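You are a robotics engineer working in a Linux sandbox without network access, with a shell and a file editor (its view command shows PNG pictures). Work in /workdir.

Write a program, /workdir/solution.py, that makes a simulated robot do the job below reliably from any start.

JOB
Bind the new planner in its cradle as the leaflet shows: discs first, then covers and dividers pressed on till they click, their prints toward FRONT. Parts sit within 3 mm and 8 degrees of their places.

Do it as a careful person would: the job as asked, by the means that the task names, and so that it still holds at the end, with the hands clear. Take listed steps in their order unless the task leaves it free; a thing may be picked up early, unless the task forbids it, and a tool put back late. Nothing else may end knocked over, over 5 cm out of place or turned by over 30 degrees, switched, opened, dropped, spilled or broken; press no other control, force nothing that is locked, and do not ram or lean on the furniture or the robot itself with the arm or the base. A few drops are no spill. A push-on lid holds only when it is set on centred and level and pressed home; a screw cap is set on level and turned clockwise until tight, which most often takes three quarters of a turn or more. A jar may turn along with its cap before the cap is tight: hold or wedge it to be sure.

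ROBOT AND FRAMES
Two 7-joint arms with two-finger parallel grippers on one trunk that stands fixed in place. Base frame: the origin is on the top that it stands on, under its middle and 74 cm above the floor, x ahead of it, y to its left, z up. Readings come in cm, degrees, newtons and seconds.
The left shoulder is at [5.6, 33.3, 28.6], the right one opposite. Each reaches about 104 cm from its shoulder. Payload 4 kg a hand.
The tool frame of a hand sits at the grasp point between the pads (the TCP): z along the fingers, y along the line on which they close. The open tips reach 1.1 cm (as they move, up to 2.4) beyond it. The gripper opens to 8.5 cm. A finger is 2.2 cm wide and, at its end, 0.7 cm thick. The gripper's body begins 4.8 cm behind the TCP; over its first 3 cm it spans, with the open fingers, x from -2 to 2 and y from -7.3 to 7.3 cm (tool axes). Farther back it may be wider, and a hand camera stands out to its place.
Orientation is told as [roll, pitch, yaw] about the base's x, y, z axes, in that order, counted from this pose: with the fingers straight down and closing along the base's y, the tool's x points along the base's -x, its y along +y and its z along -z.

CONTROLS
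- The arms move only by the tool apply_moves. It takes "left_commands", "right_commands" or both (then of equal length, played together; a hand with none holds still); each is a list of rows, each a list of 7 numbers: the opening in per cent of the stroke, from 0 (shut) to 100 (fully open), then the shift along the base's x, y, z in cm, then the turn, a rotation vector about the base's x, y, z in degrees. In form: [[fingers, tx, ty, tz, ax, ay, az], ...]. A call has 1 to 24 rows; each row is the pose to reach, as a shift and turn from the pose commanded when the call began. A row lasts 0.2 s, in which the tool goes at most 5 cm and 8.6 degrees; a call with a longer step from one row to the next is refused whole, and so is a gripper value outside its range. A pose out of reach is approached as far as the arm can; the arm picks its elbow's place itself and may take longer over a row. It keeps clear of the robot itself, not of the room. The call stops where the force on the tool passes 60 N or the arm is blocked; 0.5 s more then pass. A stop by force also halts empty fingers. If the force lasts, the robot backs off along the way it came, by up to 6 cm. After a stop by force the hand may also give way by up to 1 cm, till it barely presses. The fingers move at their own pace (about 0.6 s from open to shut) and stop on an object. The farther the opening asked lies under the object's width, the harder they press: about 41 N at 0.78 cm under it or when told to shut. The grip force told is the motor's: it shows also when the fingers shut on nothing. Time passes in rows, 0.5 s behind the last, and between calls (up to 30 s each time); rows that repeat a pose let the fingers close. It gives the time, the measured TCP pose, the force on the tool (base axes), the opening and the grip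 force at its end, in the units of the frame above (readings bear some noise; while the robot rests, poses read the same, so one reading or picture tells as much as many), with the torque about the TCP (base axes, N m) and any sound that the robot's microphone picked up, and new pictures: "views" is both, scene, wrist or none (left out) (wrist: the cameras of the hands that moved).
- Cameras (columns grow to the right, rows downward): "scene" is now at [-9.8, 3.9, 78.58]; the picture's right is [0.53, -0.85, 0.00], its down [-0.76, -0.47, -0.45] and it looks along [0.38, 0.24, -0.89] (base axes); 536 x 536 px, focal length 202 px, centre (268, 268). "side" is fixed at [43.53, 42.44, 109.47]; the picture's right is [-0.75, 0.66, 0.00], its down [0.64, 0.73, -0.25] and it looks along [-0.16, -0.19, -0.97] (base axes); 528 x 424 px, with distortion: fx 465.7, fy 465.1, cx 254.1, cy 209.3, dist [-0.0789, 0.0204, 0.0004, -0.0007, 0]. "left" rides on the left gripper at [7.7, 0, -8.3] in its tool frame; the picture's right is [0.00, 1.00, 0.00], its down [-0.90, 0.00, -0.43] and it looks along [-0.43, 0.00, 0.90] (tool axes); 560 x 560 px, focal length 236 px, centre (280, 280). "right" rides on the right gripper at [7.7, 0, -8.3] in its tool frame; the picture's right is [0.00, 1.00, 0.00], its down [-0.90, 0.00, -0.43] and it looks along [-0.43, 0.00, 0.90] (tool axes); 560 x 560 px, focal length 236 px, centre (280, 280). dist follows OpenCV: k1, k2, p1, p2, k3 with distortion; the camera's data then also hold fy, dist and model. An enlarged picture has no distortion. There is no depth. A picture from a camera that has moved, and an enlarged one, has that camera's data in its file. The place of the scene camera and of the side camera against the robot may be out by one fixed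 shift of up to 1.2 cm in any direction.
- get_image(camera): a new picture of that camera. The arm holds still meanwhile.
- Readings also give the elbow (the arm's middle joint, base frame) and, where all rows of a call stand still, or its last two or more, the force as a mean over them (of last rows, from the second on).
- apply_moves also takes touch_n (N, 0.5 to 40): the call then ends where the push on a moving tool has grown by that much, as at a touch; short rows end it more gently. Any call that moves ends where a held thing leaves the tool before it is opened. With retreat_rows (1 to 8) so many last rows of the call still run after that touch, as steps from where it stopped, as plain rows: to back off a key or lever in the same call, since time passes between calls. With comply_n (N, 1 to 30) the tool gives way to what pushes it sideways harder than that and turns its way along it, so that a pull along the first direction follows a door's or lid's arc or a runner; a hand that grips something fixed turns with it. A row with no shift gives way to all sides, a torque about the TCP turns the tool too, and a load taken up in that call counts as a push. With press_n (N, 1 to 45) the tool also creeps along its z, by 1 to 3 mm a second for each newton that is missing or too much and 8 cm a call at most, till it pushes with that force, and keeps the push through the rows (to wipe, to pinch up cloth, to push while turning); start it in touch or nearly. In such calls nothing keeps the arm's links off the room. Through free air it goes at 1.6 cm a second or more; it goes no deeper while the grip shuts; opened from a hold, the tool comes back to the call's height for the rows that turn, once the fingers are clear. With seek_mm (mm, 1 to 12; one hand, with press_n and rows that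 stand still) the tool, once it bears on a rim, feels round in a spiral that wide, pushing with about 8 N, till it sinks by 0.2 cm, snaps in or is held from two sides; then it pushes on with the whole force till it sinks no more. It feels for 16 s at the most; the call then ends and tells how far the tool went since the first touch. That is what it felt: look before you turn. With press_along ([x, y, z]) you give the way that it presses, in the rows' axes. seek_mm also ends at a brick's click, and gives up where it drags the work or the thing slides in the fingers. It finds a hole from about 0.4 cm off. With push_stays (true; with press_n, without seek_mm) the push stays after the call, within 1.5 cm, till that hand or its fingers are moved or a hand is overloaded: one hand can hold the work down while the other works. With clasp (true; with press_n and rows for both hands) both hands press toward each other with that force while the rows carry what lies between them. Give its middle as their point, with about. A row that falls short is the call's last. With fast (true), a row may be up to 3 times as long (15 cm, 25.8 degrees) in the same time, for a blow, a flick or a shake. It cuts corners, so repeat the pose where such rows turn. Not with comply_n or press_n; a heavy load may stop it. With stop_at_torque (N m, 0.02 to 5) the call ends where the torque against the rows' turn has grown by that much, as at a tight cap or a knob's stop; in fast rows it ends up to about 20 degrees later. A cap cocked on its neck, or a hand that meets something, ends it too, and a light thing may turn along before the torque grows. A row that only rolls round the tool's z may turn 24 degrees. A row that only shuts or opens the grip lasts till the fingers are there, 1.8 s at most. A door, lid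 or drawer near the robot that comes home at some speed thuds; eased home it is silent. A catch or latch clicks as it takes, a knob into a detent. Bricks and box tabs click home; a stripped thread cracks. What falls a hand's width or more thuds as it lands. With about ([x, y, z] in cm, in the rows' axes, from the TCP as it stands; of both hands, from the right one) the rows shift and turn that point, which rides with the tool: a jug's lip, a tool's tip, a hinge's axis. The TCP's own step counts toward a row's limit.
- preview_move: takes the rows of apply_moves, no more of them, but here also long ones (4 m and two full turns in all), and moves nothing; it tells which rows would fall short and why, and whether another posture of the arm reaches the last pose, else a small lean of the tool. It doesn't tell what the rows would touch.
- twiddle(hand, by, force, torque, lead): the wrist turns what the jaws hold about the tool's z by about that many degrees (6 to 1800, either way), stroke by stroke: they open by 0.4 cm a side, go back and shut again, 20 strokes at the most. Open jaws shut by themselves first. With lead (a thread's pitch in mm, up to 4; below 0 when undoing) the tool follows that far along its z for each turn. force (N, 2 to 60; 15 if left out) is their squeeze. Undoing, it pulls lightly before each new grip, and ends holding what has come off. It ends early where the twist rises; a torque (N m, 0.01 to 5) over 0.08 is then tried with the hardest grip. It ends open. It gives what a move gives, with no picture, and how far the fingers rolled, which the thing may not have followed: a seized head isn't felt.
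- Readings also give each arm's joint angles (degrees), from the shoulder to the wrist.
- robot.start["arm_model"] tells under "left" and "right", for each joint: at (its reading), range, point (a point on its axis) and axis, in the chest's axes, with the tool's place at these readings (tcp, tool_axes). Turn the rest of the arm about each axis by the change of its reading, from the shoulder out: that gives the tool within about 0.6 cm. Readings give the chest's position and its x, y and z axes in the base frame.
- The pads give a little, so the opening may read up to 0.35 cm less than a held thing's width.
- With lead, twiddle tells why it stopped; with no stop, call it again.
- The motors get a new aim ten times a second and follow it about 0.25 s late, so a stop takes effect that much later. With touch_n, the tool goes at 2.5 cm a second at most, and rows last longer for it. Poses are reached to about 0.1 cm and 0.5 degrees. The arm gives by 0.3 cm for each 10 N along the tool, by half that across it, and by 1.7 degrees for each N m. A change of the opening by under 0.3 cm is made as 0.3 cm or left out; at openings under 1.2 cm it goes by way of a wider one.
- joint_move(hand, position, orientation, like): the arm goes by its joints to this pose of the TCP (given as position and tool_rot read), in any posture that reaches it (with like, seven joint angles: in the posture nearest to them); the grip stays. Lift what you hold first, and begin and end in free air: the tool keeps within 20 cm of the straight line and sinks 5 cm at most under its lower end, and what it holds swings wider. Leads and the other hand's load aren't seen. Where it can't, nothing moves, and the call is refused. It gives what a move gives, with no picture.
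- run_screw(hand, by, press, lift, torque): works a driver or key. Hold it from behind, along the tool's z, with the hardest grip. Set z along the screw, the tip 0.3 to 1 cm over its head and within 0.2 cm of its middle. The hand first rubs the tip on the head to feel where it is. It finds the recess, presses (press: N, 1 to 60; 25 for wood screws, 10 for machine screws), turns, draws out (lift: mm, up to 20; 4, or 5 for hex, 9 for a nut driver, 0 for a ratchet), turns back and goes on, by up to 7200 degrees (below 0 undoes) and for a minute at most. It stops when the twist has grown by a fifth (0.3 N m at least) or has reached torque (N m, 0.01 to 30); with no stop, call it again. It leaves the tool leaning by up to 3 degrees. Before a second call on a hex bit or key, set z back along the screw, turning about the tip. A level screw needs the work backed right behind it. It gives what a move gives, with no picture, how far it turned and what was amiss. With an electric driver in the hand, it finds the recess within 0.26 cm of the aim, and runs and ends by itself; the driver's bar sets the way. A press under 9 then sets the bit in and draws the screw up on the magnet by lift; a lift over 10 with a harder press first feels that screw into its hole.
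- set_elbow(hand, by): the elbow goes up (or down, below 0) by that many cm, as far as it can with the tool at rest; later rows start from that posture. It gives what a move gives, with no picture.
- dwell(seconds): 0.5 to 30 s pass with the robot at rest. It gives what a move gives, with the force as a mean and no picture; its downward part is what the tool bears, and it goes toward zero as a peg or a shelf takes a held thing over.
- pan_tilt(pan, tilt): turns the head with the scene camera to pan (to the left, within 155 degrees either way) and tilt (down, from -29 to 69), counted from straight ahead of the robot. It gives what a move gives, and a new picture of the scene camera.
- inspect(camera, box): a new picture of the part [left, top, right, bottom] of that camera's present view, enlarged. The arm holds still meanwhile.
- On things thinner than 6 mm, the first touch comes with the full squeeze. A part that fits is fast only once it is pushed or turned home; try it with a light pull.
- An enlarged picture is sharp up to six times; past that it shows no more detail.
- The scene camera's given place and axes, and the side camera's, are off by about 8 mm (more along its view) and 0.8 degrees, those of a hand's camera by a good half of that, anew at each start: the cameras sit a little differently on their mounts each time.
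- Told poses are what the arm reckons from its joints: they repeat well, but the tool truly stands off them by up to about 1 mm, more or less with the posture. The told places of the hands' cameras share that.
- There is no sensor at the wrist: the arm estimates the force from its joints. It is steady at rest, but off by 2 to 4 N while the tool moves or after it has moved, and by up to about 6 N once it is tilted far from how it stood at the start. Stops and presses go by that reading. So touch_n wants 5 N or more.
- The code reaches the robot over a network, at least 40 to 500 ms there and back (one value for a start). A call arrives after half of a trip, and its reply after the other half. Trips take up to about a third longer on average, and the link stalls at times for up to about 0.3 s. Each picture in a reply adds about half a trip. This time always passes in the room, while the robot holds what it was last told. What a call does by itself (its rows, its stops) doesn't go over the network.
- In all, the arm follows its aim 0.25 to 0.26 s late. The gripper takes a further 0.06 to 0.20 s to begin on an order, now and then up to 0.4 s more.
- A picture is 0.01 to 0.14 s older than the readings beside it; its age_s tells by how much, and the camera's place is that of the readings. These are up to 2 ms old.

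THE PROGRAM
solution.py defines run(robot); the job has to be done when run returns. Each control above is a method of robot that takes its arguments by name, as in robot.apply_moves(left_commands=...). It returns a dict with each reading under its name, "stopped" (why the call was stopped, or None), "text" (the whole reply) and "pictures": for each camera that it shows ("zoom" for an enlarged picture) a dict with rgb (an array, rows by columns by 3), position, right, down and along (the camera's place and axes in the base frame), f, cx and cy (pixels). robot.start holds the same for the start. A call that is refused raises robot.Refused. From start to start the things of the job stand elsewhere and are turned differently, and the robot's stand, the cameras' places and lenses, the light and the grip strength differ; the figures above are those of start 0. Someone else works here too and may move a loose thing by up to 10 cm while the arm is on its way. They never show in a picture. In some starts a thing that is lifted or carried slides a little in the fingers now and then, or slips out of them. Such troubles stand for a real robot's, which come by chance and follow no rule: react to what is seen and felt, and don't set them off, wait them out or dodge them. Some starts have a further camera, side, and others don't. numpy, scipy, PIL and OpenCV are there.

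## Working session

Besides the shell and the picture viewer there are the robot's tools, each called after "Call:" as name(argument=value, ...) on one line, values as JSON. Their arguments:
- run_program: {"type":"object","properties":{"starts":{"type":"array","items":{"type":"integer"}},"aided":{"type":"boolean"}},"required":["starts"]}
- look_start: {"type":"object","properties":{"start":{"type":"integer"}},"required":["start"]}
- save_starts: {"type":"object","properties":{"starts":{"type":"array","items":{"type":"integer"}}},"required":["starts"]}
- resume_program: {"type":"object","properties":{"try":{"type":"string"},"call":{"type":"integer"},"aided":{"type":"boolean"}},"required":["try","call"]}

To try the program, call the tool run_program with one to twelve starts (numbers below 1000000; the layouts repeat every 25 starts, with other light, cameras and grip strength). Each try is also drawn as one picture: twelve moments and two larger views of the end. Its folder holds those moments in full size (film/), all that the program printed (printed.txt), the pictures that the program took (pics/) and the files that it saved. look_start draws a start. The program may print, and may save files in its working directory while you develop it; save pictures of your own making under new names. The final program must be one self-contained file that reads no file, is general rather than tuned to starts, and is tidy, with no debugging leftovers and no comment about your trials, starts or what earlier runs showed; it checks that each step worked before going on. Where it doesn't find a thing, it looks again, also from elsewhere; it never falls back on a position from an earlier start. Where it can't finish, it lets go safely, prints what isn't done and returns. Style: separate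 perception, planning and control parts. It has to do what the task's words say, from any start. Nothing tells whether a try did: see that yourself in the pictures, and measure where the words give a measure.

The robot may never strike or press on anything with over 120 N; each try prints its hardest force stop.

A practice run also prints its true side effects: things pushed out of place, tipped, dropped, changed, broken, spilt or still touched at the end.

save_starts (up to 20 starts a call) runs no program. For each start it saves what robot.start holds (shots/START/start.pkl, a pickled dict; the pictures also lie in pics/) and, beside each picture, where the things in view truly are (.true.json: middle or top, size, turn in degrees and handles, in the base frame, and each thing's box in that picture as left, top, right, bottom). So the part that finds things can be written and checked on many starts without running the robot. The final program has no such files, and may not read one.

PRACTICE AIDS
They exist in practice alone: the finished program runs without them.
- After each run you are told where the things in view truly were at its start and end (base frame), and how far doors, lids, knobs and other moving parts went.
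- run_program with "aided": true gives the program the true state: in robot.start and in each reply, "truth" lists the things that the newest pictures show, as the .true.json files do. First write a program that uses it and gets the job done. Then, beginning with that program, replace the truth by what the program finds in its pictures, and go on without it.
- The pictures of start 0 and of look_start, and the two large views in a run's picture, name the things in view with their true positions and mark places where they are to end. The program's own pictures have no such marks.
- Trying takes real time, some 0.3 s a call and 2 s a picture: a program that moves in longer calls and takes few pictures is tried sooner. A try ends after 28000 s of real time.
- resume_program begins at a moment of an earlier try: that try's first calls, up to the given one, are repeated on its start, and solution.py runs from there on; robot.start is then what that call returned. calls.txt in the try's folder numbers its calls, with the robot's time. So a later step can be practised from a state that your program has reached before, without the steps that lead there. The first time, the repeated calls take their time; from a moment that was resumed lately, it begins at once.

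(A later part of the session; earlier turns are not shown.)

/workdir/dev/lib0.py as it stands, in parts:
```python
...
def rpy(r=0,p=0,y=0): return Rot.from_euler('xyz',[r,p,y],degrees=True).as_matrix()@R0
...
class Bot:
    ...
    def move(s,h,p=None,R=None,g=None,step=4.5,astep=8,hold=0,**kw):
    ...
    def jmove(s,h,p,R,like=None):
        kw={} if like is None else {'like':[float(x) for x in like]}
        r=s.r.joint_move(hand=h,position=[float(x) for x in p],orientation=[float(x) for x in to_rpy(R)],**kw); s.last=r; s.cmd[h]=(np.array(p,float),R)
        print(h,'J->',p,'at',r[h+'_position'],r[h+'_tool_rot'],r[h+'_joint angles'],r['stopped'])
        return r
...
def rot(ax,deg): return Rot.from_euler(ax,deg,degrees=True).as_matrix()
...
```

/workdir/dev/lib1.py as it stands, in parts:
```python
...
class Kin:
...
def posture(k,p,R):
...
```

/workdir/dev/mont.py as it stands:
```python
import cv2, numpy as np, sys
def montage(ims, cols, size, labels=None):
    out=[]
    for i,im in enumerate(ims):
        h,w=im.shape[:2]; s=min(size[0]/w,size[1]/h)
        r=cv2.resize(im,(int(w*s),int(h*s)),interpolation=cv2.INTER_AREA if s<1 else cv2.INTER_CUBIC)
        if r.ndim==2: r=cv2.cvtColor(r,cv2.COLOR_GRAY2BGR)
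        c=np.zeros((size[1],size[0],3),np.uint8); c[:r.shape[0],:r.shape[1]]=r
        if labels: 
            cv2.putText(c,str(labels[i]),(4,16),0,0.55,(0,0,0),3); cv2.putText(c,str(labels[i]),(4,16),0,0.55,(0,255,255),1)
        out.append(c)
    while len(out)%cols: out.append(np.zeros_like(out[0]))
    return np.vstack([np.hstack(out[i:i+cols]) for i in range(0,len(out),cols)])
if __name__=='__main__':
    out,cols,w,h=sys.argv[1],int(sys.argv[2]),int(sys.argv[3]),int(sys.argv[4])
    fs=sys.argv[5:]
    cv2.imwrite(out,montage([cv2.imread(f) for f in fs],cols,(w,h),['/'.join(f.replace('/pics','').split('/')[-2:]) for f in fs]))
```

Call:
resume_program(try="006_start9", call=77, aided=true)

```text
start 9: the program ran to its end; ended at 249 s after 113 calls; force stops 0; side effects: none; picture: runs/007_start9/film.png
truly, at the start (base frame, cm): binding cradle middle [18.0, 33.0, 3.6], turned 90.0 degrees; gold binding disc middle [25.5, 9.7, 3.0], turned -172.0 degrees; red binding disc middle [27.4, -3.7, 3.0], turned -172.0 degrees; gold binding disc middle [17.9, 6.4, 3.0], turned -172.0 degrees; red binding disc middle [18.5, 1.9, 3.0], turned -172.0 degrees; gold binding disc middle [26.7, 0.8, 3.0], turned -172.0 degrees; red binding disc middle [26.1, 5.2, 3.0], turned -172.0 degrees; gold binding disc middle [19.1, -2.5, 3.0], turned -172.0 degrees; plain cover middle [25.9, 63.5, 7.2], turned 81.0 degrees; december divider middle [17.6, 64.9, 7.4], turned 81.0 degrees; november divider middle [29.7, 62.9, 7.3], turned 81.0 degrees; october divider middle [13.1, 65.6, 7.4], turned 81.0 degrees; floral cover middle [21.7, 64.2, 7.2], turned 81.0 degrees; disc board middle [22.4, 2.5, 1.0], turned 98.0 degrees; cover rack middle [21.6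, 64.2, 1.7], turned 81.0 degrees; binding leaflet middle [-12.5, 37.1, 13.3], turned 97.0 degrees
truly, at the end (base frame, cm): binding cradle middle [18.0, 33.0, 3.6], turned 90.0 degrees; gold binding disc middle [17.9, 40.6, 3.4], turned 1.0 degrees; red binding disc middle [18.2, 27.9, 3.4], turned -180.0 degrees; gold binding disc middle [18.2, 35.5, 3.4], turned 180.0 degrees; red binding disc middle [18.2, 33.0, 3.4], turned 180.0 degrees; gold binding disc middle [17.9, 25.4, 3.4], turned 0.0 degrees; red binding disc middle [18.1, 38.1, 3.4], turned 179.0 degrees; gold binding disc middle [18.1, 30.5, 3.4], turned -180.0 degrees; plain cover middle [16.8, 33.0, 10.7], turned 90.0 degrees; december divider middle [17.4, 33.0, 11.1], turned 90.0 degrees; november divider middle [18.0, 33.0, 11.1], turned 90.0 degrees; october divider middle [18.6, 33.0, 11.1], turned 90.0 degrees; floral cover middle [19.2, 33.0, 10.7], turned 90.0 degrees; disc board middle [22.4, 2.5, 1.0], turned 98.0 degrees; binding leaflet middle [-12.5, 37.1, 13.3], turned 97.0 degrees; cover rack middle [21.6, 64.2, 1.7], turned 81.0 degrees
] T [0.19, -0.11, -0.09] gap 1.01 0.1 q [-33.7, -10.5, 4.7, 138.8, -8.2, 58.2, -47.0] None []
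   TRUTH rel [('flora', [19.2, 33.0, 10.8], 90.0, 0, [4.4, 17.2])]
left -> [19.27 38.41 22.51] [  0. -10. -90.] at [19.28, 38.38, 22.54] [0.1, -9.9, -90.0] F [-1.0, -0.5, -2.7] T [0.04, -0.16, -0.1] gap 1.01 0.1 q [-33.7, -13.6, 4.4, 135.2, -7.5, 64.6, -48.5] None []
left -> [19.27 38.41 22.51] [  0. -10. -90.] at [19.26, 38.37, 22.5] [0.0, -10.0, -90.0] F [-1.3, -0.4, -2.9] T [0.02, -0.2, -0.1] gap 0.0 29.1 q [-33.6, -13.4, 4.4, 135.2, -7.6, 64.6, -48.5] None []
left -> [19.27 33.41 22.01] [  0. -10. -90.] at [19.21, 33.32, 21.98] [-0.1, -9.8, -90.0] F [0.9, -0.9, -0.6] T [0.15, 0.18, -0.13] gap 0.0 29.0 q [-30.2, -17.2, -4.7, 138.4, -11.4, 63.7, -58.7] None []
left -> [19.27 33.41 20.51] [  0. -10. -90.] at [19.26, 33.36, 20.48] [-0.1, -10.0, -90.0] F [0.7, -1.4, 0.8] T [0.21, 0.13, -0.04] gap 0.0 29.0 q [-30.1, -15.3, -4.5, 140.6, -11.8, 59.7, -57.8] None []
   TRUTH press0 [('flora', [19.2, 33.0, 10.8], 90.0, 0, [4.4, 17.2])]
left -> [19.27 33.41 19.01] [  0. -10. -90.] at [19.3, 33.35, 19.57] [0.0, -10.0, -90.0] F [1.4, 0.4, 1.8] T [-0.16, 0.28, 0.03] gap 0.0 25.3 q [-30.0, -14.1, -4.6, 142.0, -12.1, 57.1, -57.4] stopped in row 4 (left hand): the force on the tool changed by as much as was asked; the commanded pose now lies on the row's line, as far along as the tool got ['heard: snap', "stopped in row 4 (left hand): the force on the tool changed by as much as was asked; the commanded pose now lies on the row's line, as far along as the tool got"]
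   TRUTH press1 [('flora', [19.2, 33.0, 10.7], 90.0, 0, [4.3, 17.1])]
left -> [19.3  33.35 18.07] [ -0. -10. -90.] at [19.31, 33.36, 19.56] [0.0, -10.0, -90.0] F [1.3, 0.6, 0.6] T [-0.2, 0.24, 0.02] gap 0.0 25.5 q [-30.0, -14.1, -4.6, 142.0, -12.1, 57.1, -57.4] stopped in row 3 (left hand): the force on the tool changed by as much as was asked; the commanded pose now lies on the row's line, as far along as the tool got ["stopped in row 3 (left hand): the force on the tool changed by as much as was asked; the commanded pose now lies on the row's line, as far along as the tool got"]
   TRUTH press2 [('flora', [19.2, 33.0, 10.7], 90.0, 0, [4.3, 17.1])]
left -> [19.31 33.36 27.56] [ -0. -10. -90.] at [19.23, 33.43, 27.51] [0.1, -9.9, -89.9] F [-0.2, 0.0, -1.3] T [-0.02, -0.02, -0.02] gap 0.0 28.9 q [-30.2, -21.7, -3.6, 129.5, -10.5, 76.8, -60.4] None []
   TRUTH end [('flora', [19.2, 33.0, 10.7], 90.0, 0, [4.3, 17.1])]
```

```bash
cd /workdir; r=$(ls -d runs/* | tail -1); grep -E "TRUTH|reach,|heard|stopped" $r/printed.txt | sed -e 's/the force on the tool changed by as much as was asked; the commanded pose now lies on the row.s line, as far along as the tool got//g' -e 's/ q \[[^]]*\]//' -e 's/ T \[[^]]*\]//' -e 's/stopped in row . (left hand): //g' -e 's/^.* at //'| cut -c1-230;  python3 dev/mont.py dev/m.png 5 380 380 $r/s?_pre.png $r/s?_own.png $r/s?_a.png $r/s?_b.png $r/s?_c.png
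```

```text
   TRUTH [16.73 33.   14.4 ] [('plain', [16.7, 33.0, 14.4], 90.0, 0, [8.0, 20.8])]
   TRUTH in [('plain', [16.7, 33.0, 12.5], 90.0, 0, [6.1, 18.9])]
   TRUTH rel [('plain', [16.8, 33.0, 10.8], 90.0, 0, [4.4, 17.2])]
   TRUTH press0 [('plain', [16.8, 33.0, 10.8], 90.0, 0, [4.4, 17.2])]
[16.82, 34.27, 19.66] [-0.1, -29.8, -90.1] F [-1.5, -1.6, 2.5] gap 0.0 25.6  ['heard: snap', ""]
   TRUTH press1 [('plain', [16.8, 33.0, 10.7], 90.0, 0, [4.3, 17.1])]
[16.84, 34.3, 19.66] [0.0, -29.8, -90.2] F [-0.3, -2.8, 2.7] gap 0.0 26.0  [""]
   TRUTH press2 [('plain', [16.8, 33.0, 10.7], 90.0, 0, [4.3, 17.1])]
   TRUTH end [('plain', [16.8, 33.0, 10.7], 90.0, 0, [4.3, 17.1])]
   TRUTH [17.365 33.    14.55 ] [('decem', [17.3, 33.1, 14.5], 90.0, 0, [7.9, 21.1])]
   TRUTH in [('decem', [17.4, 33.1, 12.6], 90.0, 0, [6.0, 19.2])]
   TRUTH rel [('decem', [17.4, 33.0, 11.2], 90.0, 0, [4.6, 17.7])]
   TRUTH press0 [('decem', [17.4, 33.0, 11.2], 90.0, 0, [4.6, 17.7])]
[17.31, 37.79, 20.08] [0.1, -10.0, -89.9] F [-2.4, -2.7, 4.4] gap 0.0 26.3  ['heard: snap', ""]
   TRUTH press1 [('decem', [17.4, 33.0, 11.1], 90.0, 0, [4.5, 17.6])]
[17.31, 37.79, 20.08] [0.2, -10.0, -89.9] F [-1.4, -2.7, 4.3] gap 0.0 25.8  [""]
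   TRUTH press2 [('decem', [17.4, 33.0, 11.1], 90.0, 0, [4.5, 17.6])]
   TRUTH end [('decem', [17.4, 33.0, 11.1], 90.0, 0, [4.5, 17.6])]
   TRUTH [18.  33.  14.5] [('novem', [18.0, 33.1, 14.5], 90.0, 0, [8.0, 21.0])]
   TRUTH in [('novem', [18.0, 33.1, 12.6], 90.0, 0, [6.1, 19.1])]
   TRUTH rel [('novem', [18.0, 33.0, 11.2], 90.0, 0, [4.7, 17.7])]
   TRUTH press0 [('novem', [18.0, 33.0, 11.2], 90.0, 0, [4.7, 17.7])]
[17.92, 33.55, 20.1] [-0.2, -15.0, -89.9] F [-1.1, -0.1, 1.8] gap 0.0 25.8  ['heard: snap', ""]
   TRUTH press1 [('novem', [18.0, 33.0, 11.0], 90.0, 0, [4.5, 17.6])]
[17.92, 33.55, 20.1] [-0.2, -14.9, -89.9] F [-1.0, 0.1, 1.3] gap 0.0 26.2  [""]
   TRUTH press2 [('novem', [18.0, 33.0, 11.0], 90.0, 0, [4.5, 17.6])]
   TRUTH end [('novem', [18.0, 33.0, 11.1], 90.0, 0, [4.6, 17.6])]
   TRUTH [18.635 33.    14.55 ] [('octob', [18.6, 33.0, 14.5], 90.0, 0, [8.0, 21.1])]
   TRUTH in [('octob', [18.7, 33.1, 12.7], 90.0, 0, [6.1, 19.2])]
   TRUTH rel [('octob', [18.6, 33.0, 11.2], 90.0, 0, [4.6, 17.7])]
   TRUTH press0 [('octob', [18.6, 33.0, 11.2], 90.0, 0, [4.6, 17.7])]
[18.7, 28.15, 20.1] [0.0, 10.0, -90.1] F [0.3, 2.6, 3.6] gap 0.0 25.8  ['heard: snap', ""]
   TRUTH press1 [('octob', [18.6, 33.0, 11.1], 90.0, 0, [4.5, 17.6])]
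[18.7, 28.15, 20.1] [0.0, 10.0, -90.1] F [-0.8, 0.9, 3.8] gap 0.0 26.0  [""]
   TRUTH press2 [('octob', [18.6, 33.0, 11.1], 90.0, 0, [4.5, 17.6])]
   TRUTH end [('octob', [18.6, 33.0, 11.1], 90.0, 0, [4.5, 17.6])]
   TRUTH [19.27 33.   14.4 ] [('flora', [19.2, 33.0, 14.3], 90.0, 0, [7.9, 20.7])]
   TRUTH in [('flora', [19.3, 33.0, 12.5], 90.0, 0, [6.1, 18.9])]
   TRUTH rel [('flora', [19.2, 33.0, 10.8], 90.0, 0, [4.4, 17.2])]
   TRUTH press0 [('flora', [19.2, 33.0, 10.8], 90.0, 0, [4.4, 17.2])]
[19.3, 33.35, 19.57] [0.0, -10.0, -90.0] F [1.4, 0.4, 1.8] gap 0.0 25.3  ['heard: snap', ""]
   TRUTH press1 [('flora', [19.2, 33.0, 10.7], 90.0, 0, [4.3, 17.1])]
[19.31, 33.36, 19.56] [0.0, -10.0, -90.0] F [1.3, 0.6, 0.6] gap 0.0 25.5  [""]
   TRUTH press2 [('flora', [19.2, 33.0, 10.7], 90.0, 0, [4.3, 17.1])]
   TRUTH end [('flora', [19.2, 33.0, 10.7], 90.0, 0, [4.3, 17.1])]
```

View /workdir/dev/m.png

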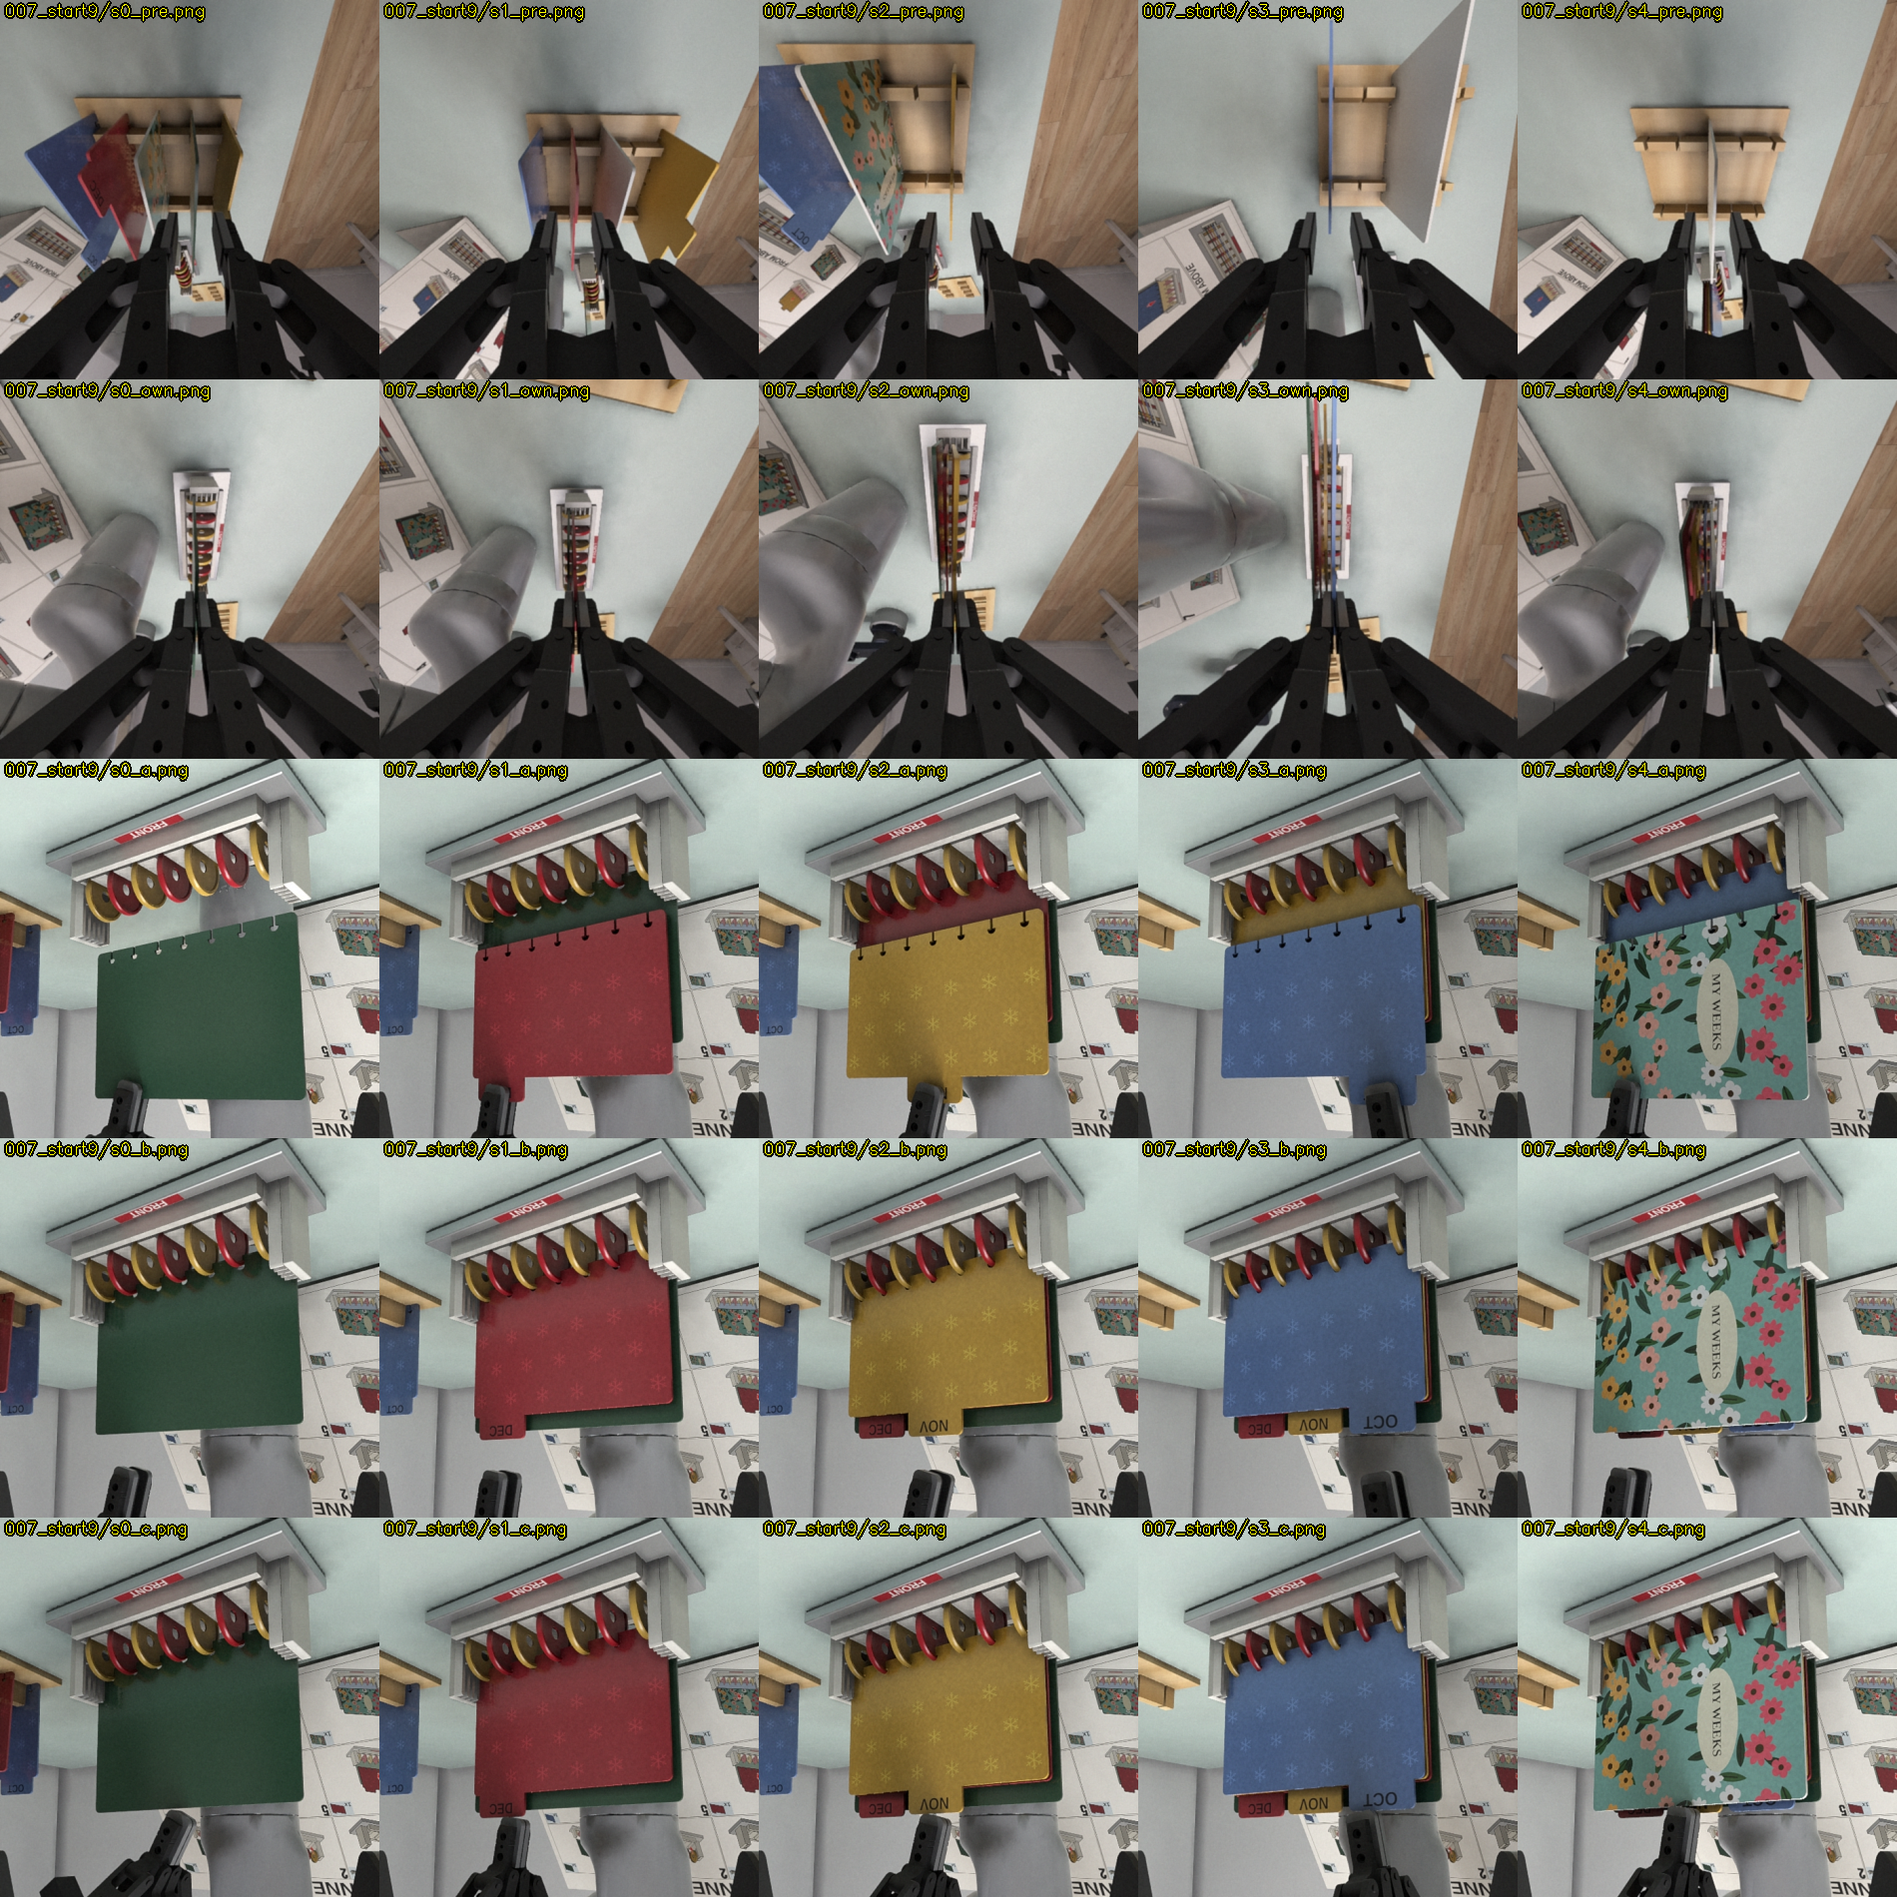

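```bash
cd /workdir
cat > dev/e6.py <<'E'
LOG=open('log.txt','w'); say=print
def print(*a): say(*a,file=LOG,flush=True)
def run(robot):
    b=Bot(robot); T=robot.start['truth']
    C=np.array([t for t in T if t['name']=='binding cradle'][0]['centre']); C[2]=0
    h,o=('left','right') if C[1]>0 else ('right','left'); k=Kin(robot.start,h); ko=Kin(robot.start,o); sg=1 if o=='left' else -1
    dy=C[1]-k.P[0][1]
    def J(p,R,hh=h):
        p=np.array(p,float); q=posture(k if hh==h else ko,p,R); return b.jmove(hh,p,R,q)
    def truth(): return robot.get_image(camera=h)['truth']
    def near(name,p,T=None):
        L=[t for t in (T or b.last['truth']) if t['name']==name]
        return min(L,key=lambda t:np.linalg.norm(np.array(t['centre'])-p)) if L else None
    def chk(name,p,tag):
        t=near(name,p)
        if t is None: print('   UNSEEN',name,tag); return True
        e=np.array(t['centre'])-p
        print('   DEV' if np.linalg.norm(e)>.3 else '   ok',name,tag,b.last['time_s'],np.round(e,2),t['yaw'],t['tilt'],b.last[h+'_finger_gap'])
        return np.linalg.norm(e)<1.5
    J([45,sg*45,35],rpy(0,0,180),o)
    Rd=rot('y',30)@rpy(0,0,180)
    J(C+[12,-28,20],Rd)
    for slot in (0,6,1,5,2,4,3):
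        name=('red' if slot%2 else 'gold')+' binding disc'
        b.move(h,C+[10,-22,16],Rd,g=22)
        D=[t for t in truth() if t['name']==name and abs(t['centre'][2]-3)<.15]; D.sort(key=lambda t:-t['centre'][0])
        if not D: continue
        d=D[0]; end=slot in(0,6)
        tip=np.array([0.8,0,0])+1.1*Rd[:,0] if end else -0.5*Rd[:,2]
        off=tip-2.35*Rd[:,2]
        for j in range(3):
            Y=rot('z',(d['yaw']+90)%180-90); c=np.array(d['centre'])
            b.move(h,c+Y@off+[0,0,5],Y@Rd,g=22); chk(name,c,'before')
            d=near(name,c)
            if np.linalg.norm(d['centre']-c)<.2: break
        b.move(h,c+Y@off,step=2); b.move(h,g=0)
        b.move(h,c+Y@off+[0,0,8]); chk(name,c+[0,0,8],'lift')
        tgt=C+[0,(slot-3)*2.54,3.4]+(np.array([1,0,1.1]) if end else np.array([-.1,0,.15]))
        b.move(h,tgt+off+[0,0,7],Rd)
        if not chk(name,tgt+[0,0,7],'over'): continue
        b.move(h,tgt+off+[0,0,2]); b.move(h,tgt+off,touch_n=8,step=.5); chk(name,tgt,'in')
        b.move(h,g=14)
        b.move(h,b.cmd[h][0]-3*Rd[:,2]); b.move(h,b.cmd[h][0]+[0,0,5]); chk(name,C+[0,(slot-3)*2.54,3.4],'end')
    b.move(h,b.cmd[h][0]+[8,0,15])
    Rs=rpy(0,0,-90)
    J(C+[6,25,30],Rs)
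    for i,(name,u) in enumerate([('plain cover',5 if dy>-1 else -2),('december divider',5.9),('november divider',0),('october divider',-5.9),('floral cover',3 if dy>-1 else 0)]):
        roll=15 if u+dy>-1 else -12
        b.move(h,C+[6,25,30],Rs,g=30)
        t=near(name,C,truth())
        for j in range(3):
            H=t['size'][2]; Y=rot('z',t['yaw']-90); c=np.array(t['centre']); c0=c.copy(); c[2]=0.8
            R=rot('x',-roll)@Rs; off=np.array([0,u,H-1.3])-2.35*R[:,2]
            b.move(h,c+Y@off+[0,0,4],Y@R,g=30); chk(name,c0,'before'); t=near(name,c)
            if np.linalg.norm(t['centre']-c0)<.2: break
        b.move(h,c+Y@off,step=1.5); b.move(h,g=0)
        b.move(h,c+Y@off+[0,0,15]); chk(name,c0+[0,0,15],'lift')
        tgt=C+[(i-2)*.635,0,0]+off; mid=tgt-off+[0,0,H/2]
        b.move(h,tgt+[3,15,15.8],R); chk(name,mid+[3,15,15.8],'way'); b.move(h,tgt+[0,0,15.8]); chk(name,mid+[0,0,15.8],'high'); b.move(h,tgt+[0,0,8])
        if not chk(name,mid+[0,0,8],'over'): break
        b.move(h,tgt+[0,0,6.1],touch_n=6,step=.5); chk(name,mid+[0,0,6.1],'in')
        b.move(h,g=12); b.move(h,b.cmd[h][0]+[0,0,1.5]); b.move(h,g=0); chk(name,mid+[0,0,4.5],'rel')
        b.move(h,b.cmd[h][0]-[0,0,3],touch_n=15,step=.4); print('   SNAP',name,b.last.get('heard'),'snap' in b.last['text'])
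        b.move(h,b.cmd[h][0]+[0,0,8])
E
cat dev/lib0.py dev/lib1.py dev/e6.py > solution.py
```

```text
(no output)
```

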